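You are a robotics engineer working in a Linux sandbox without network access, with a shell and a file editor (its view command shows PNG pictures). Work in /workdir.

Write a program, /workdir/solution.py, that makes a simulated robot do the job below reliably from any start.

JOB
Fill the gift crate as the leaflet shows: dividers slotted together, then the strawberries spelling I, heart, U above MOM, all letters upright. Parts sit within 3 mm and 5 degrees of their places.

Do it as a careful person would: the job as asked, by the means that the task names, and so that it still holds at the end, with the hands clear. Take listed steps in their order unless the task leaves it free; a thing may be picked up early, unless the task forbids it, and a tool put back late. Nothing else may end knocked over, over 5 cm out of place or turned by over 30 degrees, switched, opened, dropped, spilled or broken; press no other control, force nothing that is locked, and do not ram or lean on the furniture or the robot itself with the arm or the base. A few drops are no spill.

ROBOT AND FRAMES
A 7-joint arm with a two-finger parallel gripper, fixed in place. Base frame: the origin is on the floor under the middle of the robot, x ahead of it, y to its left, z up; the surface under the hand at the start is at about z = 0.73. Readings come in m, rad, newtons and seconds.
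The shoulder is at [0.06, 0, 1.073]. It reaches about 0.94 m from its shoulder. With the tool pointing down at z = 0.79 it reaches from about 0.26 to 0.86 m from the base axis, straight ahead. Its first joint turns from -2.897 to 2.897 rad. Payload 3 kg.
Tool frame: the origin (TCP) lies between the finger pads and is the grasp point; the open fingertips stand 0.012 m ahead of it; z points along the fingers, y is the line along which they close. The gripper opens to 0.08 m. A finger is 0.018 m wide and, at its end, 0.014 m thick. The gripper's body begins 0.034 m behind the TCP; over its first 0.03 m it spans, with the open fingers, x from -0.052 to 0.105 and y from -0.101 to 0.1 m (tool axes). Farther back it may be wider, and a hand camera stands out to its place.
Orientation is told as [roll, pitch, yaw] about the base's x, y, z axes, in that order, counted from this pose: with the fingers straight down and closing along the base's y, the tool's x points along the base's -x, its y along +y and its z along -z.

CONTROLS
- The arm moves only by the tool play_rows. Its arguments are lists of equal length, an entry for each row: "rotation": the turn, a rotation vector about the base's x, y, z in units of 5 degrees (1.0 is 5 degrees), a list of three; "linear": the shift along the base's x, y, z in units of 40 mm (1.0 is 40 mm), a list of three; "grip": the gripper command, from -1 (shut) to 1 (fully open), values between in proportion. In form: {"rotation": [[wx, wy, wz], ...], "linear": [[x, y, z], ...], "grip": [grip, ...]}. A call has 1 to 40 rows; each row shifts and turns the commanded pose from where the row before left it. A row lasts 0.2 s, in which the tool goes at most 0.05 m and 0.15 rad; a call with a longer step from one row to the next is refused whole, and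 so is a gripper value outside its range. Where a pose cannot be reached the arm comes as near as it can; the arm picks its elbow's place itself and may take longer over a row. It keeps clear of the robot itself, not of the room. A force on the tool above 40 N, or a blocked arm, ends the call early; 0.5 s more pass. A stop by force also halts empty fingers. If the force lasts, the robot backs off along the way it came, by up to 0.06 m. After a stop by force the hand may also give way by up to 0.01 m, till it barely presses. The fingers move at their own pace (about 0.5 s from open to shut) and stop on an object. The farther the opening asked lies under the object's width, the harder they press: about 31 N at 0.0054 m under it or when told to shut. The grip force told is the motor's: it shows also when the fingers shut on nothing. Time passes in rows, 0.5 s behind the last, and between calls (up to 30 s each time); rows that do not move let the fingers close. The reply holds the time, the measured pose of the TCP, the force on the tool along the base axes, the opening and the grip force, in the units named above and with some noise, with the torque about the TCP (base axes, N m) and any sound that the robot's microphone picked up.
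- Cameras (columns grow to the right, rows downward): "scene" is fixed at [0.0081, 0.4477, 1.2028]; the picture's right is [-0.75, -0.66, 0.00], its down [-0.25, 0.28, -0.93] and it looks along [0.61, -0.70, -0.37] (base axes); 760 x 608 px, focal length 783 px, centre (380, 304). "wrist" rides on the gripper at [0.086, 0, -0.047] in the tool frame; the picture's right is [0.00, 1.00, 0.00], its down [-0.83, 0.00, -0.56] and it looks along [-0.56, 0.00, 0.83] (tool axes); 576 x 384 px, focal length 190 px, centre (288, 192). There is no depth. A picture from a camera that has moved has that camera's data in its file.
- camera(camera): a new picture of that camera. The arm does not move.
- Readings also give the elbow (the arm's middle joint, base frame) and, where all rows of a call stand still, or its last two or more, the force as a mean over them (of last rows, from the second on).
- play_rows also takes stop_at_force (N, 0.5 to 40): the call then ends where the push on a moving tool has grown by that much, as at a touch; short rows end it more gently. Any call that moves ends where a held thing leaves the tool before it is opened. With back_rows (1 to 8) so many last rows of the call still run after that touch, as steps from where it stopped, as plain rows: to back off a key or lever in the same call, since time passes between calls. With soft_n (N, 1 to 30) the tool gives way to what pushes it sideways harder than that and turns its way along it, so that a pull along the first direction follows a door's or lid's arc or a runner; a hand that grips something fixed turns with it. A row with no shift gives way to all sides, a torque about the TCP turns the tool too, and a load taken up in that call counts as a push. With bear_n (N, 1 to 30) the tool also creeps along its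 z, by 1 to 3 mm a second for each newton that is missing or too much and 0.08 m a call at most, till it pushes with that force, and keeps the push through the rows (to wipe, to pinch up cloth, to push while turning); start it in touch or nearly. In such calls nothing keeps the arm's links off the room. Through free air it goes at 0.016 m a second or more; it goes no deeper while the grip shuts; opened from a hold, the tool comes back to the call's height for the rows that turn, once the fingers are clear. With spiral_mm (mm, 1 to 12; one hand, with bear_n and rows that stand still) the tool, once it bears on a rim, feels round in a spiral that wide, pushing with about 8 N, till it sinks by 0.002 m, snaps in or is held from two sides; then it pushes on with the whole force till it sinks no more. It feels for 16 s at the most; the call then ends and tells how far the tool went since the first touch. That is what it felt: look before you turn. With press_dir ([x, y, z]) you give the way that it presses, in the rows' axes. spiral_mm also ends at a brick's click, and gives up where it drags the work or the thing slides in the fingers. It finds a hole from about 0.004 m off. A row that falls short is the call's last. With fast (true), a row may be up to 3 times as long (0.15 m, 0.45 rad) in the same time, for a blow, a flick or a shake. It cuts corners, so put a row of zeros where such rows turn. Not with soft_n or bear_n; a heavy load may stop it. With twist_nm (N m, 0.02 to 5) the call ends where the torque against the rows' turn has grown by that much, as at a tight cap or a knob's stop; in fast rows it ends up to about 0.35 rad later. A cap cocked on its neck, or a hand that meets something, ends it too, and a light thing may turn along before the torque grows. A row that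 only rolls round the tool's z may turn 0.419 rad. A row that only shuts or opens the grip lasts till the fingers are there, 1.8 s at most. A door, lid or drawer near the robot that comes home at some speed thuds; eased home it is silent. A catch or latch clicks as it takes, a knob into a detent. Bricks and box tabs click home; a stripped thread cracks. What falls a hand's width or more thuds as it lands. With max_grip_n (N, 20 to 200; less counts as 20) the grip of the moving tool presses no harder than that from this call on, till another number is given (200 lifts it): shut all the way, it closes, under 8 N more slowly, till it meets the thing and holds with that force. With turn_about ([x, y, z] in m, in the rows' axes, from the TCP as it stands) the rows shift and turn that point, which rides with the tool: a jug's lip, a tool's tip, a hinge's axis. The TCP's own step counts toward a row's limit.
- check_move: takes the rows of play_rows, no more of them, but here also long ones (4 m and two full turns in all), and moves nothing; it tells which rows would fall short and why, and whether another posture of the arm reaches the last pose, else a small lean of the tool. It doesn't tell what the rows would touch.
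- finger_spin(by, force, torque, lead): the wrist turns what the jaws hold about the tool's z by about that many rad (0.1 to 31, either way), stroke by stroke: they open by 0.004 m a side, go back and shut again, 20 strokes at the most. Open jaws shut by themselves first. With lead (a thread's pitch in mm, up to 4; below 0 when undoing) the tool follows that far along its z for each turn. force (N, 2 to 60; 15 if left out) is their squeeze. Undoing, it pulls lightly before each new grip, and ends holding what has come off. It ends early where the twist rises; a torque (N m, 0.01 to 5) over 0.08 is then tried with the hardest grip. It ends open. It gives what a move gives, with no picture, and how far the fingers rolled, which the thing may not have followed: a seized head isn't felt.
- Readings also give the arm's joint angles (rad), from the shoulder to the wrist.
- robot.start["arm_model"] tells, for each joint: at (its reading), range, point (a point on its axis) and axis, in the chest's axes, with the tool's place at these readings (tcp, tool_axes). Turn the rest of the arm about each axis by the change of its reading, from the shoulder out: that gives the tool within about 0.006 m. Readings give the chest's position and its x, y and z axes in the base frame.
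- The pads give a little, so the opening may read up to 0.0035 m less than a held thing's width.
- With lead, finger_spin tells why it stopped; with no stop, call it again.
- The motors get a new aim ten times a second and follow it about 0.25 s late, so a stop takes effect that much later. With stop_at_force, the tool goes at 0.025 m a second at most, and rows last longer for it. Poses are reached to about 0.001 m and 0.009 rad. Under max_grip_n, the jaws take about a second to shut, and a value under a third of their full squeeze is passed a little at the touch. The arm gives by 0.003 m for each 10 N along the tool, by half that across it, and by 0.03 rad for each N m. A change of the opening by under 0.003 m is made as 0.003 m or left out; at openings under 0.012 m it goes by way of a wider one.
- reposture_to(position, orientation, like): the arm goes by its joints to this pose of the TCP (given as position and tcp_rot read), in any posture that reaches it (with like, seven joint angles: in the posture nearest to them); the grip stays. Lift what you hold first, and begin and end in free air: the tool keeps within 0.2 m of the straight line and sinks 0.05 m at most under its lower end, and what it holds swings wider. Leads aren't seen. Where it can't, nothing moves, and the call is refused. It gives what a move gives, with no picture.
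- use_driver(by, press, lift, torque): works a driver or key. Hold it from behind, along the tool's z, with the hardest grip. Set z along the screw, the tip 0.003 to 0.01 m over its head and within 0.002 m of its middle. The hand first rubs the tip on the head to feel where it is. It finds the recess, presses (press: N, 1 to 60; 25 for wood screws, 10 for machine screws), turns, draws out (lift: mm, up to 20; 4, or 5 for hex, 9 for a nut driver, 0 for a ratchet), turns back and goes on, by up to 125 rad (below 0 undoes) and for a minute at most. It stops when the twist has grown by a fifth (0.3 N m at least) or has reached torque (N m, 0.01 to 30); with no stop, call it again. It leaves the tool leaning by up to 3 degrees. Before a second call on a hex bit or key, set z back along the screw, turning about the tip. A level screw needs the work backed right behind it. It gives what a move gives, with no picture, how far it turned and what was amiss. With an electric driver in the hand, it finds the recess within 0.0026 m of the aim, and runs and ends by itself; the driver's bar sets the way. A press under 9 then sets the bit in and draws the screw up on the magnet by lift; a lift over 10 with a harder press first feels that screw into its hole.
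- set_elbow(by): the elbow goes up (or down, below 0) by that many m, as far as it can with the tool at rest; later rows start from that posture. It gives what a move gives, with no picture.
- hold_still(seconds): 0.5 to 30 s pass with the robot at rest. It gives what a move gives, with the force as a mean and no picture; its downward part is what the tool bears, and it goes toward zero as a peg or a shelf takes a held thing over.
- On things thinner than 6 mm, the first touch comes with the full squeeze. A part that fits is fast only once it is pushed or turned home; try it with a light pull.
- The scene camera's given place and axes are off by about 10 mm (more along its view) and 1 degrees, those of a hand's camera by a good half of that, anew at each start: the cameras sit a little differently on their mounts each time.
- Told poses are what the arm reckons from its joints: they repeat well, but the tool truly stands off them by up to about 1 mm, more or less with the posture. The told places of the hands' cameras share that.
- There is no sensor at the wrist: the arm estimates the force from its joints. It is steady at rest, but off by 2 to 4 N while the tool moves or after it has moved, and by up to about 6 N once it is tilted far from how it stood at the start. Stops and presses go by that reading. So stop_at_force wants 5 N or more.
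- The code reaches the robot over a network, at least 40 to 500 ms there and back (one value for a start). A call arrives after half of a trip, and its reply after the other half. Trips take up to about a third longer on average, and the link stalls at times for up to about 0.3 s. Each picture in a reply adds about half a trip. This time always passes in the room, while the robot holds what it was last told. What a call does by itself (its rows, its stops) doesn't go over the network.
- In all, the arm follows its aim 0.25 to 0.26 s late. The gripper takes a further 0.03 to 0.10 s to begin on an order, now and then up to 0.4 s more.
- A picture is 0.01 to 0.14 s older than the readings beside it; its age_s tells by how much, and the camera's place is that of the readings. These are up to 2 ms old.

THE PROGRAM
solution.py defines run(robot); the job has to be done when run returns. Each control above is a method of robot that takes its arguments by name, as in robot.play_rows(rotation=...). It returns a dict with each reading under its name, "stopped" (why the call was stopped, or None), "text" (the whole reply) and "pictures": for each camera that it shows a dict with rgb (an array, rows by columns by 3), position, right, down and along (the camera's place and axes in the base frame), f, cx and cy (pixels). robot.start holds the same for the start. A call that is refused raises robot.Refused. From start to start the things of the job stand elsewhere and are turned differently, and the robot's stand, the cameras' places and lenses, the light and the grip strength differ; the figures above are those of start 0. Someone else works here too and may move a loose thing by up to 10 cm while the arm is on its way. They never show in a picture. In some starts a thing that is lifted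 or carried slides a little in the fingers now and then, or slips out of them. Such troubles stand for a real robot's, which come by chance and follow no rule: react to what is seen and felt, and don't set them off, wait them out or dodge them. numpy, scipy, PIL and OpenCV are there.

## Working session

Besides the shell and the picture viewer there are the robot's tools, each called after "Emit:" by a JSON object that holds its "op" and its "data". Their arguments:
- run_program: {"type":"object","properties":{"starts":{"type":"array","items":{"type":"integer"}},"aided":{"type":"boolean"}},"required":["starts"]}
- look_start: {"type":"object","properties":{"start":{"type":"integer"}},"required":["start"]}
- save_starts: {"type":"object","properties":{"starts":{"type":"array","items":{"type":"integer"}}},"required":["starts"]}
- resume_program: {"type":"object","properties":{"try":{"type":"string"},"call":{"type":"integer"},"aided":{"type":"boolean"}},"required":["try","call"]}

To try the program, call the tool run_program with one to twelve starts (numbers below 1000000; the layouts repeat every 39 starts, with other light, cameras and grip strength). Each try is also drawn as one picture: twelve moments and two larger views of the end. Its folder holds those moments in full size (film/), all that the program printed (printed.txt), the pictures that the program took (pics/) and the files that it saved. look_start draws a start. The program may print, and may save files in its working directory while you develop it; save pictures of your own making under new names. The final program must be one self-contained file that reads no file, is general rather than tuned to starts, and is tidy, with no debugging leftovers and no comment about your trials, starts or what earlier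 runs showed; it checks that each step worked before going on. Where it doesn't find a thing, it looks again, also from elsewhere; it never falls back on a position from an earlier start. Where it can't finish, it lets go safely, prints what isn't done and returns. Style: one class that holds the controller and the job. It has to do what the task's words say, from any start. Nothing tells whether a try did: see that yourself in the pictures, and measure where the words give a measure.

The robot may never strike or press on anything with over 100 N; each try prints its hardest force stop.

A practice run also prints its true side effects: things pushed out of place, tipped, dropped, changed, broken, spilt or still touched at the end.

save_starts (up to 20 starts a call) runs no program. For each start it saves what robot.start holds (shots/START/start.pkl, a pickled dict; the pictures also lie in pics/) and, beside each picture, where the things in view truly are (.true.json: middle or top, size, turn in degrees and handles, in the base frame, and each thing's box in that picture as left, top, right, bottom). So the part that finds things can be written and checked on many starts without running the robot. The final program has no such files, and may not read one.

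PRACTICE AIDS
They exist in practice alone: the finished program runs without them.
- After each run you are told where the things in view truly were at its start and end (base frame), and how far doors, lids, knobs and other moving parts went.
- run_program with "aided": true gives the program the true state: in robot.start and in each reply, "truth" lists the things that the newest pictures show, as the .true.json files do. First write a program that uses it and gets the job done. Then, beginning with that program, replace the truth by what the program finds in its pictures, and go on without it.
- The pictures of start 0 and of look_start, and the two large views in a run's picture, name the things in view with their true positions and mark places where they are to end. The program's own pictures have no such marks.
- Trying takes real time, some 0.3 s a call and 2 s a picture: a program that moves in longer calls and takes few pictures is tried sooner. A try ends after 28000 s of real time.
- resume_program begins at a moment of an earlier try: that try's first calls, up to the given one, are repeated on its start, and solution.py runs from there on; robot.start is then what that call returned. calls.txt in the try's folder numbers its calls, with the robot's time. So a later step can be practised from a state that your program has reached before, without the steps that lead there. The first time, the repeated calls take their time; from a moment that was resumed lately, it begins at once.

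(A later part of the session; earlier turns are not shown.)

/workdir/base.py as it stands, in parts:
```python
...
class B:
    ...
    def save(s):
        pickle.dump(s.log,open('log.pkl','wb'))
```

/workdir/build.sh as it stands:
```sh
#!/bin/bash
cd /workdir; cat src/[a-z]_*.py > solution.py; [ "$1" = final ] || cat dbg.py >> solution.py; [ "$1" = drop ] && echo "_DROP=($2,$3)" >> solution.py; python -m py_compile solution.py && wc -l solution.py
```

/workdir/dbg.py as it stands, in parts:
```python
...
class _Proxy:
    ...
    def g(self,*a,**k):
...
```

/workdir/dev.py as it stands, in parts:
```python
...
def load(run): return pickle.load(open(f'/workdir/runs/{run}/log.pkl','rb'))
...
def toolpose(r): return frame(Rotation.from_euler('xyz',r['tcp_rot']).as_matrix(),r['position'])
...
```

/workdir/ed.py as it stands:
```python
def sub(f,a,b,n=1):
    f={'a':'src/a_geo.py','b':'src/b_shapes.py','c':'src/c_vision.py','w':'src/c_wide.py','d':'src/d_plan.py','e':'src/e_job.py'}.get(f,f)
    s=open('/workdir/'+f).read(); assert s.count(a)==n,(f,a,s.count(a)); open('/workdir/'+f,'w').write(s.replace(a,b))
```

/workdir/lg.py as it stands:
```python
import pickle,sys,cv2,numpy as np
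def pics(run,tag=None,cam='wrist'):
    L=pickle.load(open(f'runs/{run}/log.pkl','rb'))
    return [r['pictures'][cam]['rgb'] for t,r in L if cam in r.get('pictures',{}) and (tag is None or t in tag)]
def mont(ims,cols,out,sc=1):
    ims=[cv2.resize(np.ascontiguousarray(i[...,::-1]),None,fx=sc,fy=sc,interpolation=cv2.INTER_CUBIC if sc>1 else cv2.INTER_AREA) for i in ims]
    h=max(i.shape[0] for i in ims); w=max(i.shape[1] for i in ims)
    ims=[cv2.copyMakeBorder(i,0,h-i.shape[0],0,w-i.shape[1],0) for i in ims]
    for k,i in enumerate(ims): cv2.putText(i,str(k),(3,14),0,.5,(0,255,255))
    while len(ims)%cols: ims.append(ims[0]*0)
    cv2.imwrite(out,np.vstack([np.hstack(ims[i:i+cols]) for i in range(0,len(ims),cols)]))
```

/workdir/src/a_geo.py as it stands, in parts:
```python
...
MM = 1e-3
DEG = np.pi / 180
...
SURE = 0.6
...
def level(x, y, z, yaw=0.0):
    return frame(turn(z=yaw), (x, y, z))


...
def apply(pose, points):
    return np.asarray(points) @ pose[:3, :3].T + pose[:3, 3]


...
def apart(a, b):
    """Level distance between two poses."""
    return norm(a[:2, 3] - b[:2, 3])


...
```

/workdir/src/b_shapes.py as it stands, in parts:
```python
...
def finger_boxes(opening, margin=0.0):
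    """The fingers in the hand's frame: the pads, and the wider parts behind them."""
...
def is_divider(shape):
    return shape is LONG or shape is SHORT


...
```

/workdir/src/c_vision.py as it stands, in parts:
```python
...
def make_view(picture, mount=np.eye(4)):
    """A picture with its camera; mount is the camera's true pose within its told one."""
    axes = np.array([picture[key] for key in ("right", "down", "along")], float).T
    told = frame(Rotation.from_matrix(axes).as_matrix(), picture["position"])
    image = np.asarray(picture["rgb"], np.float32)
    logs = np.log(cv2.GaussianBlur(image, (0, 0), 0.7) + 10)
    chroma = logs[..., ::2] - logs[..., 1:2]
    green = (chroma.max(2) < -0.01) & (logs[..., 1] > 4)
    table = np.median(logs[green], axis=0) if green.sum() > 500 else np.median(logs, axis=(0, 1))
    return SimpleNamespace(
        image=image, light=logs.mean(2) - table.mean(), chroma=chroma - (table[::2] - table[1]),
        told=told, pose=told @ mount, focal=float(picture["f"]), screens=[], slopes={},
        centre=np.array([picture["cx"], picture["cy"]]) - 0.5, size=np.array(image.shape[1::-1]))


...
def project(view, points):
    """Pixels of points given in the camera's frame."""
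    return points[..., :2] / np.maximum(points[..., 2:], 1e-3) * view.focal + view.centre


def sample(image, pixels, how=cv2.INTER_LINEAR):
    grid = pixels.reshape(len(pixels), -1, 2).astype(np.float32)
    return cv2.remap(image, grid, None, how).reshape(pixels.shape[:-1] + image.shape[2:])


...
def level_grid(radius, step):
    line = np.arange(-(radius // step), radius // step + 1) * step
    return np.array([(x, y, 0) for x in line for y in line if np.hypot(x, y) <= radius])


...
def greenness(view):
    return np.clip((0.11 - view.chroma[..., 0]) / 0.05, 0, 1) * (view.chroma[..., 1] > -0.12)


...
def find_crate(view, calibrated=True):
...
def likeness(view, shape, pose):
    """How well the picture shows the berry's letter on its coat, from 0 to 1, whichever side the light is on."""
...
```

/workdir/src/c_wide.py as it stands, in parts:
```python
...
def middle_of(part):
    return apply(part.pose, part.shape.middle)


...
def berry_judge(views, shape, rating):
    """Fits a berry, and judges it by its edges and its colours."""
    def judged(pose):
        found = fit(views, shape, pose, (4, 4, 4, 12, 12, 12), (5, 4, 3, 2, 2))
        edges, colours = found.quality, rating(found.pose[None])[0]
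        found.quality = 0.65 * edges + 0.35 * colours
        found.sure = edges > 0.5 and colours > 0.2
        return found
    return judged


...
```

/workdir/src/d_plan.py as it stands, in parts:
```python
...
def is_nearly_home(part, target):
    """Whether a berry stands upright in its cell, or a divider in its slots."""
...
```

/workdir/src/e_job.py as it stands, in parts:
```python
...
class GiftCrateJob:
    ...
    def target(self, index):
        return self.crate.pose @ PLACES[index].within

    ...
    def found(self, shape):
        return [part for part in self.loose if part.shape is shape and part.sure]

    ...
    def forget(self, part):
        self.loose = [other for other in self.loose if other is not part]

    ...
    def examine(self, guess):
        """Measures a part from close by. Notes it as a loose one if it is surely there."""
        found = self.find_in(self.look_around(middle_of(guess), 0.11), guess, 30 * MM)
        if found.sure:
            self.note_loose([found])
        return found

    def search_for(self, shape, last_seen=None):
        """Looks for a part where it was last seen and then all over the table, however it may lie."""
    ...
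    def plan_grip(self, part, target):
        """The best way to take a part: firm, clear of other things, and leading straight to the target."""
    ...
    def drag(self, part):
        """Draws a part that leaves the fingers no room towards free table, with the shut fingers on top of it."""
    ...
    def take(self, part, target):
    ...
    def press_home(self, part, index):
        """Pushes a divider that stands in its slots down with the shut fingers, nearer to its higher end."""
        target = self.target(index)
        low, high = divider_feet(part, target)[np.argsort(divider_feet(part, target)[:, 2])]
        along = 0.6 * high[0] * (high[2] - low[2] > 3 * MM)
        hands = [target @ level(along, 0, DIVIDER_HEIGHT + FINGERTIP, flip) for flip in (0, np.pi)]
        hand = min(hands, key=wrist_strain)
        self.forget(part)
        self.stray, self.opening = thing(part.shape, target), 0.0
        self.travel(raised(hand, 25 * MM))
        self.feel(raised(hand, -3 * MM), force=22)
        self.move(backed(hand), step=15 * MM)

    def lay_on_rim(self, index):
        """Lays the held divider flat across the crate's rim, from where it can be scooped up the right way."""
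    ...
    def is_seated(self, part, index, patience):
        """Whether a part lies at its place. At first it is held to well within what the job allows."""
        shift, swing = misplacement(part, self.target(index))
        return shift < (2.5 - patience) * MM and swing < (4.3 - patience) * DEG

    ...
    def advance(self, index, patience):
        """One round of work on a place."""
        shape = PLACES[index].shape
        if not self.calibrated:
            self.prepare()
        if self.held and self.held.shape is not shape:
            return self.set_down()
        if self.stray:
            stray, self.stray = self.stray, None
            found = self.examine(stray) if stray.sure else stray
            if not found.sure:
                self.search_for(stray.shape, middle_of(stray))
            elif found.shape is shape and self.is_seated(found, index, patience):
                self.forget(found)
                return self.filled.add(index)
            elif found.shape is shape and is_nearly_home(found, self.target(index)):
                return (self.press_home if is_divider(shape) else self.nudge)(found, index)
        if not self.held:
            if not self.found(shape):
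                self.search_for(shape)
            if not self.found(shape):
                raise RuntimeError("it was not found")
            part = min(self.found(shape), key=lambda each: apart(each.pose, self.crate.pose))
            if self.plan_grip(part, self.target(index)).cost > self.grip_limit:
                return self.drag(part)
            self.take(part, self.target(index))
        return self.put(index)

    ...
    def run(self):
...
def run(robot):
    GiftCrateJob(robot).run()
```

View /workdir/v/a.png

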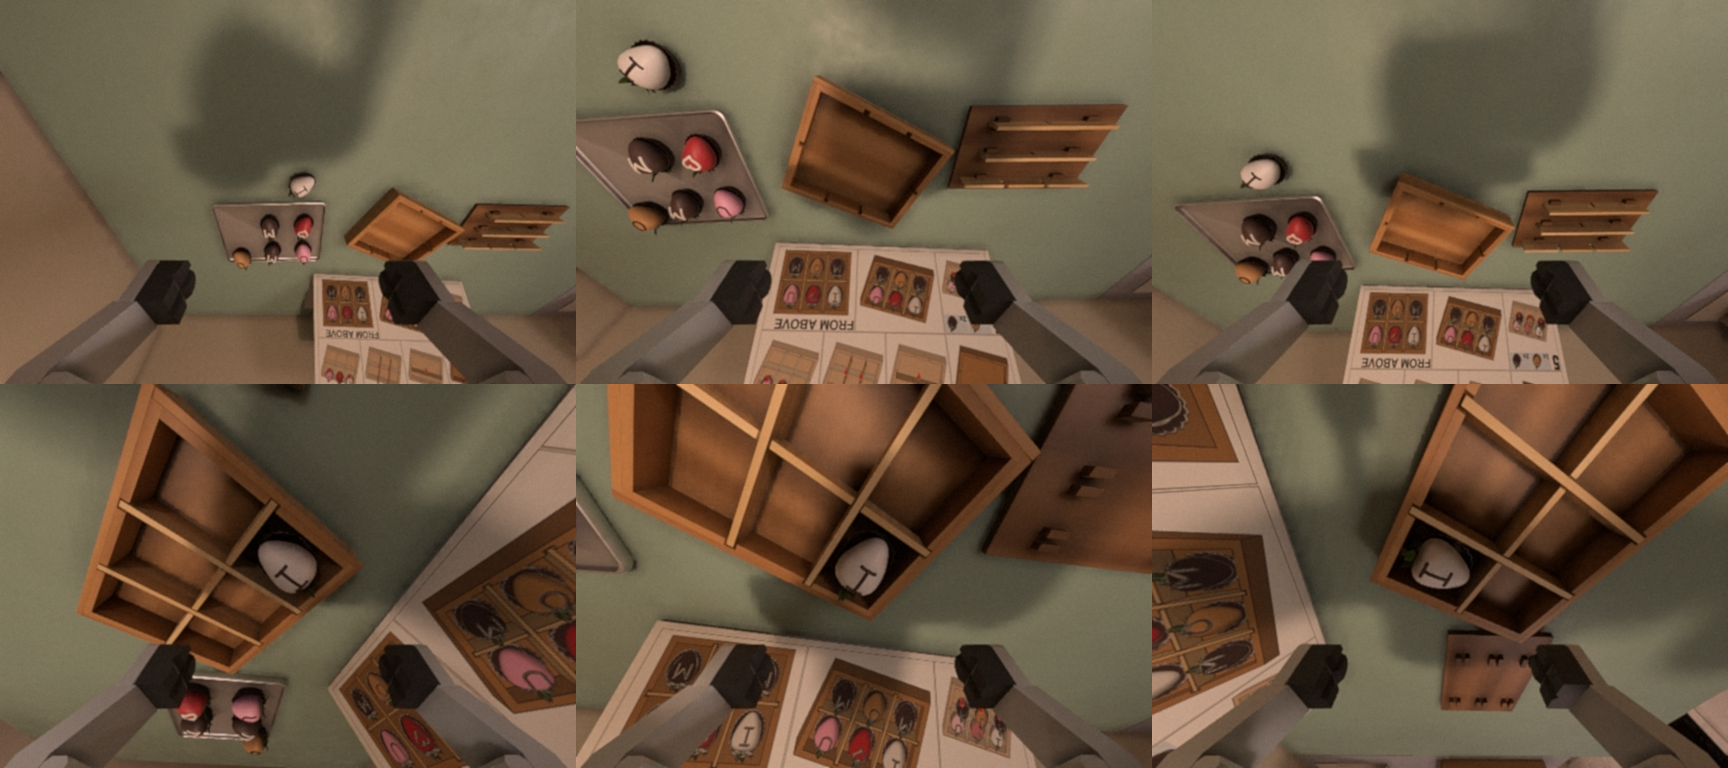

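```bash
cd /workdir && cat > t26.py <<'E'
from dev import *
import sys
from multiprocessing import Pool
def old(logs,ch):
    green=(ch.max(2)<-0.01)&(logs[...,1]>4); return np.median(logs[green],axis=0) if green.sum()>500 else np.median(logs,axis=(0,1))
def new(logs,ch):
    lit=logs[...,1]>np.median(logs[...,1])-0.6
    green=lit&(ch[...,0]<np.percentile(ch[lit,0],10)+0.07)
    return np.median(logs[green],axis=0)
def one(run):
    L=load(run); out=[]
    for t,r in L:
        if t=='pic':
            image=np.asarray(r['pictures']['wrist']['rgb'],np.float32); logs=np.log(cv2.GaussianBlur(image,(0,0),0.7)+10); ch=logs[...,::2]-logs[...,1:2]
            out.append([[tb[0]-tb[1],tb[2]-tb[1],tb.mean()] for tb in (old(logs,ch),new(logs,ch))])
    out=np.array(out); d=out[:,1]-out[:,0]; p=lambda x:np.percentile(x,[0,50,100]).round(2)
    return ' '.join(map(str,(run[4:],'r',p(out[:,1,0]),'b',p(out[:,1,1]),'dr',p(d[:,0]),'db',p(d[:,1]),'dl',p(d[:,2]))))
with Pool(4) as P: print('\n'.join(P.map(one,sys.argv[1:])))
E
python t26.py $(ls runs | grep '^03[014]_' | grep -v '030_start1\(18\|19\|22\|29\)' )
```

```text
start120 r [-0.03 -0.01  0.01] b [-0.23 -0.2  -0.15] dr [0.01 0.01 0.05] db [-0.07 -0.02  0.  ] dl [-0.09  0.07  0.41]
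start121 r [-0.11 -0.07 -0.06] b [-0.18 -0.15 -0.11] dr [-0.03 -0.    0.  ] db [-0.04 -0.    0.  ] dl [-0.05  0.01  0.04]
start123 r [-0.11 -0.1  -0.08] b [-0.14 -0.11 -0.08] dr [-0.01 -0.    0.  ] db [-0.03 -0.    0.  ] dl [0.   0.01 0.03]
start124 r [-0.12 -0.1  -0.07] b [-0.13 -0.1  -0.06] dr [-0.03 -0.    0.  ] db [-0.01 -0.    0.01] dl [-0.02  0.01  0.04]
start125 r [-0.07 -0.05 -0.04] b [-0.18 -0.15 -0.12] dr [-0.01 -0.    0.  ] db [-0.    0.    0.01] dl [-0.01  0.    0.01]
start126 r [-0.09 -0.08 -0.07] b [-0.1  -0.07 -0.05] dr [-0. -0.  0.] db [-0.    0.    0.01] dl [-0.    0.    0.01]
start127 r [-0.06 -0.02 -0.  ] b [-0.2  -0.16 -0.1 ] dr [-0.    0.01  0.02] db [-0.04 -0.    0.02] dl [-0.1  -0.    0.12]
start128 r [-0.07 -0.06 -0.06] b [-0.16 -0.13 -0.12] dr [-0. -0.  0.] db [-0.01 -0.    0.01] dl [-0.01  0.    0.01]
start118 r [-0.16 -0.14 -0.13] b [-0.11 -0.09 -0.06] dr [-0.03 -0.    0.  ] db [-0.02 -0.    0.01] dl [-0.01  0.02  0.11]
start122 r [-0.1  -0.06 -0.05] b [-0.17 -0.14 -0.09] dr [-0.02 -0.    0.  ] db [-0.03  0.    0.  ] dl [-0.02  0.    0.03]
start129 r [-0.09 -0.05 -0.03] b [-0.21 -0.19 -0.12] dr [-0.    0.    0.01] db [-0.    0.    0.01] dl [-0.02 -0.    0.02]
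start130 r [-0.02 -0.    0.01] b [-0.26 -0.22 -0.18] dr [0.   0.02 0.03] db [-0.07 -0.02  0.01] dl [-0.13  0.05  0.27]
start131 r [-0.11 -0.09 -0.08] b [-0.17 -0.12 -0.09] dr [-0.01 -0.    0.01] db [-0.01 -0.    0.01] dl [-0.    0.01  0.05]
start132 r [-0.12 -0.1  -0.09] b [-0.19 -0.15 -0.12] dr [-0.02 -0.    0.  ] db [-0.03 -0.    0.01] dl [0.   0.02 0.04]
start133 r [-0.1  -0.06 -0.05] b [-0.18 -0.16 -0.11] dr [-0.01 -0.    0.  ] db [-0.01  0.    0.  ] dl [-0.03  0.    0.01]
start134 r [-0.14 -0.13 -0.11] b [-0.1  -0.06 -0.03] dr [-0.06 -0.    0.01] db [-0.01  0.    0.03] dl [-0.04  0.02  0.06]
start135 r [-0.12 -0.09 -0.08] b [-0.16 -0.14 -0.11] dr [-0.03 -0.    0.  ] db [-0.02 -0.    0.  ] dl [-0.03  0.01  0.07]
start136 r [-0.07 -0.04 -0.02] b [-0.19 -0.16 -0.11] dr [-0.    0.    0.02] db [-0.    0.    0.01] dl [-0.05 -0.    0.02]
start137 r [-0.09 -0.07 -0.06] b [-0.17 -0.14 -0.11] dr [-0. -0.  0.] db [-0.01  0.    0.01] dl [-0.    0.    0.01]
start138 r [-0.08 -0.07 -0.05] b [-0.22 -0.19 -0.14] dr [-0.01 -0.    0.  ] db [-0.   -0.    0.03] dl [-0.09  0.    0.01]
start114 r [-0.1  -0.07 -0.06] b [-0.18 -0.16 -0.07] dr [-0.03 -0.    0.  ] db [-0.05 -0.    0.  ] dl [-0.    0.01  0.09]
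start119 r [-0.08 -0.06 -0.05] b [-0.2  -0.15 -0.12] dr [-0.01 -0.    0.  ] db [-0.01 -0.    0.  ] dl [-0.01  0.    0.06]
start134 r [-0.14 -0.13 -0.11] b [-0.1  -0.07 -0.02] dr [-0.05 -0.    0.01] db [-0.01  0.    0.04] dl [-0.05  0.01  0.04]
start139 r [-0.04 -0.02  0.  ] b [-0.23 -0.2  -0.16] dr [0.   0.   0.03] db [-0.01 -0.    0.03] dl [-0.04 -0.    0.07]
start140 r [-0.05 -0.03 -0.02] b [-0.18 -0.15 -0.13] dr [-0.    0.    0.01] db [-0.01  0.    0.01] dl [-0.06 -0.    0.01]
start141 r [-0.1  -0.05 -0.04] b [-0.24 -0.21 -0.14] dr [-0.01  0.    0.  ] db [-0.01 -0.    0.01] dl [-0.03 -0.    0.02]
start142 r [-0.1  -0.06 -0.02] b [-0.19 -0.16 -0.09] dr [-0.01  0.    0.02] db [-0.02  0.    0.03] dl [-0.01  0.    0.05]
start143 r [-0.14 -0.11 -0.09] b [-0.14 -0.11 -0.06] dr [-0.02 -0.    0.  ] db [-0.05 -0.    0.01] dl [-0.01  0.03  0.11]
start144 r [0.04 0.06 0.09] b [-0.26 -0.23 -0.2 ] dr [-0.34 -0.15 -0.04] db [-0.04  0.01  0.19] dl [0.01 0.14 0.68]
start145 r [-0.1  -0.06 -0.05] b [-0.17 -0.12 -0.08] dr [-0.02 -0.    0.  ] db [-0.01  0.    0.02] dl [-0.03  0.    0.03]
start146 r [-0.11 -0.09 -0.07] b [-0.18 -0.14 -0.08] dr [-0.01 -0.    0.01] db [-0.03 -0.    0.02] dl [-0.    0.01  0.05]
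start147 r [-0.13 -0.1  -0.09] b [-0.15 -0.12 -0.1 ] dr [-0.01 -0.    0.  ] db [-0.02  0.    0.01] dl [-0.01  0.01  0.03]
```

```bash
cd /workdir && cat > /tmp/p.py <<'E'
from ed import sub
sub('c','''    """A picture with its camera; mount is the camera's true pose within its told one."""
''','''    """A picture with its camera; mount is the camera's true pose within its told one. Light and colour are
    told relative to the table, which is the least red of the large surfaces whatever the camera's cast."""
''')
sub('c','''    green = (chroma.max(2) < -0.01) & (logs[..., 1] > 4)
    table = np.median(logs[green], axis=0) if green.sum() > 500 else np.median(logs, axis=(0, 1))
''','''    lit = logs[..., 1] > np.median(logs[..., 1]) - 0.6
    table = np.median(logs[lit & (chroma[..., 0] < np.percentile(chroma[lit, 0], 10) + 0.07)], axis=0)
''')
sub('w','''    """Fits a berry, and judges it by its edges and its colours."""''','''    """Fits a berry, and judges it by its edges, and by its colours or its letter."""''')
sub('w','''        found.sure = edges > 0.5 and colours > 0.2
''','''        letter = np.median([likeness(view, shape, found.pose) for view in views])
        found.sure = (edges > 0.5 and colours > 0.2) or edges * letter > SURE
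''')
sub('e','''            found = self.examine(stray) if stray.sure else stray
            if not found.sure:
                self.search_for(stray.shape, middle_of(stray))
            elif found.shape is shape and self.is_seated(found, index, patience):
                self.forget(found)
                return self.filled.add(index)
            elif found.shape is shape and is_nearly_home(found, self.target(index)):
                return (self.press_home if is_divider(shape) else self.nudge)(found, index)
''','''            if not (stray.sure and self.examine(stray).sure):
                self.search_for(stray.shape, middle_of(stray))
''')
sub('e','''            part = min(self.found(shape), key=lambda each: apart(each.pose, self.crate.pose))
            if self.plan_grip(part, self.target(index)).cost > self.grip_limit:
                return self.drag(part)
            self.take(part, self.target(index))
''','''            target = self.target(index)
            part = min(self.found(shape),
                       key=lambda each: (not is_nearly_home(each, target), apart(each.pose, self.crate.pose)))
            if self.is_seated(part, index, patience):
                self.forget(part)
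                return self.filled.add(index)
            if is_nearly_home(part, target):
                return (self.press_home if is_divider(shape) else self.nudge)(part, index)
            if self.plan_grip(part, target).cost > self.grip_limit:
                return self.drag(part)
            self.take(part, target)
''')
E
PYTHONPATH=. python /tmp/p.py && ./build.sh; grep -n "^SURE" src/*; sed -n 1,60p src/a_geo.py
```

```text
2053 solution.py
src/a_geo.py:35:SURE = 0.6
"""Fills the gift crate: three dividers, then the berries I, heart, U above M, O, M.

Things are found by fitting models of their edges to the hand camera's pictures. Poses are
4 x 4 matrices in the base frame; a thing's origin is the middle of its underside.
"""
from itertools import product
from types import SimpleNamespace

import cv2
import numpy as np
from numpy.linalg import inv, norm
from scipy.interpolate import CubicSpline
from scipy.ndimage import gaussian_filter
from scipy.spatial import cKDTree
from scipy.spatial.transform import Rotation

MM = 1e-3
DEG = np.pi / 180
TABLE_Z = 0.73
SHOULDER = np.array([0.06, 0.0, 1.073])
UPPER_ARM, FOREARM = 0.3266, 0.3928
FINGERTIP = 12 * MM

CRATE_HALF = np.array([92, 76]) * MM
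CRATE_INNER = np.array([82, 66]) * MM
CRATE_HEIGHT = 30 * MM
CRATE_FLOOR = 6 * MM
CRATE_REACH = 0.8
SLOT_X = 28 * MM
RACK_TOP = 8 * MM
RACK_PITCH = 40 * MM
DIVIDER_HEIGHT = 24 * MM
BERRY_AXIS = 19.5 * MM
BERRY_WIDEST = 8 * MM
SURE = 0.6


# ---------------------------------------------------------------- geometry

def turn(x=0.0, y=0.0, z=0.0):
    return cv2.Rodrigues(np.array([x, y, z], float))[0]


def frame(rotation=None, position=(0, 0, 0)):
    pose = np.eye(4)
    pose[:3, 3] = position
    if rotation is not None:
        pose[:3, :3] = rotation
    return pose


def level(x, y, z, yaw=0.0):
    return frame(turn(z=yaw), (x, y, z))


def raised(pose, by):
    return level(0, 0, by) @ pose


def from_twist(twist):
```

Emit:
{"op": "save_starts", "data": {"starts": [1000,1001,1002,1003,1004,1005,1006,1007,1008,1009,1010,1011,1012,1013,1014,1015,1016,1017,1018,1019]}}

```text
shots/1000: start.pkl, pics/000_scene.true.json, pics/000_wrist.true.json
shots/1001: start.pkl, pics/000_scene.true.json, pics/000_wrist.true.json
shots/1002: start.pkl, pics/000_scene.true.json, pics/000_wrist.true.json
shots/1003: start.pkl, pics/000_scene.true.json, pics/000_wrist.true.json
shots/1004: start.pkl, pics/000_scene.true.json, pics/000_wrist.true.json
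shots/1005: start.pkl, pics/000_scene.true.json, pics/000_wrist.true.json
shots/1006: start.pkl, pics/000_scene.true.json, pics/000_wrist.true.json
shots/1007: start.pkl, pics/000_scene.true.json, pics/000_wrist.true.json
shots/1008: start.pkl, pics/000_scene.true.json, pics/000_wrist.true.json
shots/1009: start.pkl, pics/000_scene.true.json, pics/000_wrist.true.json
shots/1010: start.pkl, pics/000_scene.true.json, pics/000_wrist.true.json
shots/1011: start.pkl, pics/000_scene.true.json, pics/000_wrist.true.json
shots/1012: start.pkl, pics/000_scene.true.json, pics/000_wrist.true.json
shots/1013: start.pkl, pics/000_scene.true.json, pics/000_wrist.true.json
shots/1014: start.pkl, pics/000_scene.true.json, pics/000_wrist.true.json
shots/1015: start.pkl, pics/000_scene.true.json, pics/000_wrist.true.json
shots/1016: start.pkl, pics/000_scene.true.json, pics/000_wrist.true.json
shots/1017: start.pkl, pics/000_scene.true.json, pics/000_wrist.true.json
shots/1018: start.pkl, pics/000_scene.true.json, pics/000_wrist.true.json
shots/1019: start.pkl, pics/000_scene.true.json, pics/000_wrist.true.json
```

Emit:
{"op": "save_starts", "data": {"starts": [1020,1021,1022,1023,1024,1025,1026,1027,1028,1029,1030,1031,1032,1033,1034,1035,1036,1037,1038,1039]}}

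```text
shots/1020: start.pkl, pics/000_scene.true.json, pics/000_wrist.true.json
shots/1021: start.pkl, pics/000_scene.true.json, pics/000_wrist.true.json
shots/1022: start.pkl, pics/000_scene.true.json, pics/000_wrist.true.json
shots/1023: start.pkl, pics/000_scene.true.json, pics/000_wrist.true.json
shots/1024: start.pkl, pics/000_scene.true.json, pics/000_wrist.true.json
shots/1025: start.pkl, pics/000_scene.true.json, pics/000_wrist.true.json
shots/1026: start.pkl, pics/000_scene.true.json, pics/000_wrist.true.json
shots/1027: start.pkl, pics/000_scene.true.json, pics/000_wrist.true.json
shots/1028: start.pkl, pics/000_scene.true.json, pics/000_wrist.true.json
shots/1029: start.pkl, pics/000_scene.true.json, pics/000_wrist.true.json
shots/1030: start.pkl, pics/000_scene.true.json, pics/000_wrist.true.json
shots/1031: start.pkl, pics/000_scene.true.json, pics/000_wrist.true.json
shots/1032: start.pkl, pics/000_scene.true.json, pics/000_wrist.true.json
shots/1033: start.pkl, pics/000_scene.true.json, pics/000_wrist.true.json
shots/1034: start.pkl, pics/000_scene.true.json, pics/000_wrist.true.json
shots/1035: start.pkl, pics/000_scene.true.json, pics/000_wrist.true.json
shots/1036: start.pkl, pics/000_scene.true.json, pics/000_wrist.true.json
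shots/1037: start.pkl, pics/000_scene.true.json, pics/000_wrist.true.json
shots/1038: start.pkl, pics/000_scene.true.json, pics/000_wrist.true.json
shots/1039: start.pkl, pics/000_scene.true.json, pics/000_wrist.true.json
```

Emit:
{"op": "save_starts", "data": {"starts": [1040,1041,1042,1043,1044,1045,1046,1047,1048,1049,1050,1051,1052,1053,1054,1055,1056,1057,1058,1059]}}

```text
shots/1040: start.pkl, pics/000_scene.true.json, pics/000_wrist.true.json
shots/1041: start.pkl, pics/000_scene.true.json, pics/000_wrist.true.json
shots/1042: start.pkl, pics/000_scene.true.json, pics/000_wrist.true.json
shots/1043: start.pkl, pics/000_scene.true.json, pics/000_wrist.true.json
shots/1044: start.pkl, pics/000_scene.true.json, pics/000_wrist.true.json
shots/1045: start.pkl, pics/000_scene.true.json, pics/000_wrist.true.json
shots/1046: start.pkl, pics/000_scene.true.json, pics/000_wrist.true.json
shots/1047: start.pkl, pics/000_scene.true.json, pics/000_wrist.true.json
shots/1048: start.pkl, pics/000_scene.true.json, pics/000_wrist.true.json
shots/1049: start.pkl, pics/000_scene.true.json, pics/000_wrist.true.json
shots/1050: start.pkl, pics/000_scene.true.json, pics/000_wrist.true.json
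shots/1051: start.pkl, pics/000_scene.true.json, pics/000_wrist.true.json
shots/1052: start.pkl, pics/000_scene.true.json, pics/000_wrist.true.json
shots/1053: start.pkl, pics/000_scene.true.json, pics/000_wrist.true.json
shots/1054: start.pkl, pics/000_scene.true.json, pics/000_wrist.true.json
shots/1055: start.pkl, pics/000_scene.true.json, pics/000_wrist.true.json
shots/1056: start.pkl, pics/000_scene.true.json, pics/000_wrist.true.json
shots/1057: start.pkl, pics/000_scene.true.json, pics/000_wrist.true.json
shots/1058: start.pkl, pics/000_scene.true.json, pics/000_wrist.true.json
shots/1059: start.pkl, pics/000_scene.true.json, pics/000_wrist.true.json
```

Emit:
{"op": "save_starts", "data": {"starts": [1060,1061,1062,1063,1064,1065,1066,1067,1068,1069,1070,1071,1072,1073,1074,1075,1076,1077,1078,1079]}}

```text
shots/1060: start.pkl, pics/000_scene.true.json, pics/000_wrist.true.json
shots/1061: start.pkl, pics/000_scene.true.json, pics/000_wrist.true.json
shots/1062: start.pkl, pics/000_scene.true.json, pics/000_wrist.true.json
shots/1063: start.pkl, pics/000_scene.true.json, pics/000_wrist.true.json
shots/1064: start.pkl, pics/000_scene.true.json, pics/000_wrist.true.json
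shots/1065: start.pkl, pics/000_scene.true.json, pics/000_wrist.true.json
shots/1066: start.pkl, pics/000_scene.true.json, pics/000_wrist.true.json
shots/1067: start.pkl, pics/000_scene.true.json, pics/000_wrist.true.json
shots/1068: start.pkl, pics/000_scene.true.json, pics/000_wrist.true.json
shots/1069: start.pkl, pics/000_scene.true.json, pics/000_wrist.true.json
shots/1070: start.pkl, pics/000_scene.true.json, pics/000_wrist.true.json
shots/1071: start.pkl, pics/000_scene.true.json, pics/000_wrist.true.json
shots/1072: start.pkl, pics/000_scene.true.json, pics/000_wrist.true.json
shots/1073: start.pkl, pics/000_scene.true.json, pics/000_wrist.true.json
shots/1074: start.pkl, pics/000_scene.true.json, pics/000_wrist.true.json
shots/1075: start.pkl, pics/000_scene.true.json, pics/000_wrist.true.json
shots/1076: start.pkl, pics/000_scene.true.json, pics/000_wrist.true.json
shots/1077: start.pkl, pics/000_scene.true.json, pics/000_wrist.true.json
shots/1078: start.pkl, pics/000_scene.true.json, pics/000_wrist.true.json
shots/1079: start.pkl, pics/000_scene.true.json, pics/000_wrist.true.json
```

Emit:
{"op": "save_starts", "data": {"starts": [1080,1081,1082,1083,1084,1085,1086,1087,1088,1089,1090,1091,1092,1093,1094,1095,1096,1097,1098,1099]}}

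```text
shots/1080: start.pkl, pics/000_scene.true.json, pics/000_wrist.true.json
shots/1081: start.pkl, pics/000_scene.true.json, pics/000_wrist.true.json
shots/1082: start.pkl, pics/000_scene.true.json, pics/000_wrist.true.json
shots/1083: start.pkl, pics/000_scene.true.json, pics/000_wrist.true.json
shots/1084: start.pkl, pics/000_scene.true.json, pics/000_wrist.true.json
shots/1085: start.pkl, pics/000_scene.true.json, pics/000_wrist.true.json
shots/1086: start.pkl, pics/000_scene.true.json, pics/000_wrist.true.json
shots/1087: start.pkl, pics/000_scene.true.json, pics/000_wrist.true.json
shots/1088: start.pkl, pics/000_scene.true.json, pics/000_wrist.true.json
shots/1089: start.pkl, pics/000_scene.true.json, pics/000_wrist.true.json
shots/1090: start.pkl, pics/000_scene.true.json, pics/000_wrist.true.json
shots/1091: start.pkl, pics/000_scene.true.json, pics/000_wrist.true.json
shots/1092: start.pkl, pics/000_scene.true.json, pics/000_wrist.true.json
shots/1093: start.pkl, pics/000_scene.true.json, pics/000_wrist.true.json
shots/1094: start.pkl, pics/000_scene.true.json, pics/000_wrist.true.json
shots/1095: start.pkl, pics/000_scene.true.json, pics/000_wrist.true.json
shots/1096: start.pkl, pics/000_scene.true.json, pics/000_wrist.true.json
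shots/1097: start.pkl, pics/000_scene.true.json, pics/000_wrist.true.json
shots/1098: start.pkl, pics/000_scene.true.json, pics/000_wrist.true.json
shots/1099: start.pkl, pics/000_scene.true.json, pics/000_wrist.true.json
```

Emit:
{"op": "save_starts", "data": {"starts": [1100,1101,1102,1103,1104,1105,1106,1107,1108,1109,1110,1111,1112,1113,1114,1115,1116,1117,1118,1119]}}

```text
shots/1100: start.pkl, pics/000_scene.true.json, pics/000_wrist.true.json
shots/1101: start.pkl, pics/000_scene.true.json, pics/000_wrist.true.json
shots/1102: start.pkl, pics/000_scene.true.json, pics/000_wrist.true.json
shots/1103: start.pkl, pics/000_scene.true.json, pics/000_wrist.true.json
shots/1104: start.pkl, pics/000_scene.true.json, pics/000_wrist.true.json
shots/1105: start.pkl, pics/000_scene.true.json, pics/000_wrist.true.json
shots/1106: start.pkl, pics/000_scene.true.json, pics/000_wrist.true.json
shots/1107: start.pkl, pics/000_scene.true.json, pics/000_wrist.true.json
shots/1108: start.pkl, pics/000_scene.true.json, pics/000_wrist.true.json
shots/1109: start.pkl, pics/000_scene.true.json, pics/000_wrist.true.json
shots/1110: start.pkl, pics/000_scene.true.json, pics/000_wrist.true.json
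shots/1111: start.pkl, pics/000_scene.true.json, pics/000_wrist.true.json
shots/1112: start.pkl, pics/000_scene.true.json, pics/000_wrist.true.json
shots/1113: start.pkl, pics/000_scene.true.json, pics/000_wrist.true.json
shots/1114: start.pkl, pics/000_scene.true.json, pics/000_wrist.true.json
shots/1115: start.pkl, pics/000_scene.true.json, pics/000_wrist.true.json
shots/1116: start.pkl, pics/000_scene.true.json, pics/000_wrist.true.json
shots/1117: start.pkl, pics/000_scene.true.json, pics/000_wrist.true.json
shots/1118: start.pkl, pics/000_scene.true.json, pics/000_wrist.true.json
shots/1119: start.pkl, pics/000_scene.true.json, pics/000_wrist.true.json
```

Emit:
{"op": "save_starts", "data": {"starts": [1120,1121,1122,1123,1124,1125,1126,1127,1128,1129,1130,1131,1132,1133,1134,1135,1136,1137,1138,1139]}}

```text
shots/1120: start.pkl, pics/000_scene.true.json, pics/000_wrist.true.json
shots/1121: start.pkl, pics/000_scene.true.json, pics/000_wrist.true.json
shots/1122: start.pkl, pics/000_scene.true.json, pics/000_wrist.true.json
shots/1123: start.pkl, pics/000_scene.true.json, pics/000_wrist.true.json
shots/1124: start.pkl, pics/000_scene.true.json, pics/000_wrist.true.json
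shots/1125: start.pkl, pics/000_scene.true.json, pics/000_wrist.true.json
shots/1126: start.pkl, pics/000_scene.true.json, pics/000_wrist.true.json
shots/1127: start.pkl, pics/000_scene.true.json, pics/000_wrist.true.json
shots/1128: start.pkl, pics/000_scene.true.json, pics/000_wrist.true.json
shots/1129: start.pkl, pics/000_scene.true.json, pics/000_wrist.true.json
shots/1130: start.pkl, pics/000_scene.true.json, pics/000_wrist.true.json
shots/1131: start.pkl, pics/000_scene.true.json, pics/000_wrist.true.json
shots/1132: start.pkl, pics/000_scene.true.json, pics/000_wrist.true.json
shots/1133: start.pkl, pics/000_scene.true.json, pics/000_wrist.true.json
shots/1134: start.pkl, pics/000_scene.true.json, pics/000_wrist.true.json
shots/1135: start.pkl, pics/000_scene.true.json, pics/000_wrist.true.json
shots/1136: start.pkl, pics/000_scene.true.json, pics/000_wrist.true.json
shots/1137: start.pkl, pics/000_scene.true.json, pics/000_wrist.true.json
shots/1138: start.pkl, pics/000_scene.true.json, pics/000_wrist.true.json
shots/1139: start.pkl, pics/000_scene.true.json, pics/000_wrist.true.json
```

Emit:
{"op": "save_starts", "data": {"starts": [1140,1141,1142,1143,1144,1145,1146,1147,1148,1149,1150,1151,1152,1153,1154,1155,1156,1157,1158,1159]}}

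```text
shots/1140: start.pkl, pics/000_scene.true.json, pics/000_wrist.true.json
shots/1141: start.pkl, pics/000_scene.true.json, pics/000_wrist.true.json
shots/1142: start.pkl, pics/000_scene.true.json, pics/000_wrist.true.json
shots/1143: start.pkl, pics/000_scene.true.json, pics/000_wrist.true.json
shots/1144: start.pkl, pics/000_scene.true.json, pics/000_wrist.true.json
shots/1145: start.pkl, pics/000_scene.true.json, pics/000_wrist.true.json
shots/1146: start.pkl, pics/000_scene.true.json, pics/000_wrist.true.json
shots/1147: start.pkl, pics/000_scene.true.json, pics/000_wrist.true.json
shots/1148: start.pkl, pics/000_scene.true.json, pics/000_wrist.true.json
shots/1149: start.pkl, pics/000_scene.true.json, pics/000_wrist.true.json
shots/1150: start.pkl, pics/000_scene.true.json, pics/000_wrist.true.json
shots/1151: start.pkl, pics/000_scene.true.json, pics/000_wrist.true.json
shots/1152: start.pkl, pics/000_scene.true.json, pics/000_wrist.true.json
shots/1153: start.pkl, pics/000_scene.true.json, pics/000_wrist.true.json
shots/1154: start.pkl, pics/000_scene.true.json, pics/000_wrist.true.json
shots/1155: start.pkl, pics/000_scene.true.json, pics/000_wrist.true.json
shots/1156: start.pkl, pics/000_scene.true.json, pics/000_wrist.true.json
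shots/1157: start.pkl, pics/000_scene.true.json, pics/000_wrist.true.json
shots/1158: start.pkl, pics/000_scene.true.json, pics/000_wrist.true.json
shots/1159: start.pkl, pics/000_scene.true.json, pics/000_wrist.true.json
```

```bash
cd /workdir && cat > t27.py <<'E'
from dev import *
from multiprocessing import Pool
def one(s):
    S=pickle.load(open(f'shots/{s}/start.pkl','rb')); p=S['pictures']['wrist']; v=make_view(p)
    image=v.image; logs=np.log(cv2.GaussianBlur(image,(0,0),0.7)+10); ch=logs[...,::2]-logs[...,1:2]
    ref=(ch-v.chroma)[0,0]; l=(logs.mean(2)-v.light)[0,0]; g=greenness(v)>.9; g=cv2.erode(g.astype(np.uint8),np.ones((7,7)))>0
    noise=np.std((image-cv2.GaussianBlur(image,(0,0),2))[g])
    gr=image.mean(2); s1=norm(np.gradient(cv2.GaussianBlur(gr,(0,0),.5)),axis=0); s2=norm(np.gradient(cv2.GaussianBlur(gr,(0,0),2)),axis=0)
    sharp=np.percentile(s1,99.5)/np.percentile(s2,99.5)
    T=json.load(open(f'shots/{s}/pics/000_wrist.true.json')); T=T if isinstance(T,list) else T['things']
    v.screens=[(toolpose(S),finger_boxes(.08,7*MM))]
    c=[t for t in T if t['name']=='gift crate']; wood=[np.nan]*2; q=np.nan
    if c:
        P=level(*c[0]['centre'][:2],.73,c[0]['yaw']*DEG); px=project(v,apply(inv(v.pose)@P,level_grid(.05,.01)+[0,0,.01])); wood=np.median(sample(v.chroma,px),0)
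    f=find_crate(v,False); q=f.quality if f else 0
    return [s,*ref,l,noise,sharp,g.mean(),(image.max(2)>250).mean(),wood[0],wood[0]-wood[1],p['f'],q,np.percentile(v.light[g],5)]
with Pool(4) as P: R=np.array(P.map(one,range(1000,1160)))
np.save('survey.npy',R)
for k,n in enumerate('r b l noise sharp green sat woodr wood f q shadow'.split(),1):
    o=np.argsort(R[:,k]); o=o[~np.isnan(R[o,k])]; print(n,'med %.2f'%np.nanmedian(R[:,k]),'lo',' '.join('%d:%.2f'%(R[i,0],R[i,k]) for i in o[:4]),'hi',' '.join('%d:%.2f'%(R[i,0],R[i,k]) for i in o[-4:]))
print((R[:,11]<.7).mean())
E
python t27.py
```

```text
r med -0.07 lo 1083:-0.16 1014:-0.16 1041:-0.15 1126:-0.15 hi 1067:-0.00 1034:0.01 1114:0.01 1137:0.03
b med -0.14 lo 1067:-0.22 1143:-0.21 1018:-0.21 1066:-0.21 hi 1049:-0.05 1096:-0.05 1014:-0.05 1076:-0.02
l med 4.92 lo 1130:4.52 1067:4.63 1025:4.64 1059:4.67 hi 1049:5.17 1031:5.21 1152:5.24 1113:5.28
noise med 1.54 lo 1006:0.86 1121:0.91 1009:0.92 1081:0.96 hi 1131:3.10 1031:3.21 1125:3.65 1152:4.63
sharp med 2.52 lo 1048:1.86 1051:1.88 1063:1.89 1138:1.89 hi 1047:3.47 1153:3.47 1041:3.53 1053:3.69
green med 0.41 lo 1090:0.23 1125:0.24 1003:0.25 1129:0.25 hi 1135:0.61 1146:0.61 1068:0.62 1089:0.62
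sat med 0.00 lo 1006:0.00 1014:0.00 1012:0.00 1008:0.00 hi 1149:0.02 1145:0.02 1034:0.02 1113:0.03
woodr med 0.41 lo 1004:0.00 1063:0.00 1153:0.00 1123:0.17 hi 1106:0.44 1130:0.44 1151:0.44 1154:0.45
wood med 0.74 lo 1004:0.00 1063:0.00 1153:0.00 1123:0.14 hi 1154:0.79 1097:0.79 1013:0.79 1032:0.79
f med 190.40 lo 1000:190.40 1001:190.40 1002:190.40 1003:190.40 hi 1156:190.40 1157:190.40 1158:190.40 1159:190.40
q med 0.95 lo 1123:0.00 1093:0.00 1153:0.00 1131:0.00 hi 1052:0.99 1002:0.99 1029:0.99 1069:0.99
shadow med -0.35 lo 1026:-0.65 1055:-0.63 1066:-0.62 1098:-0.59 hi 1012:-0.19 1032:-0.17 1048:-0.15 1083:-0.15
0.05
```

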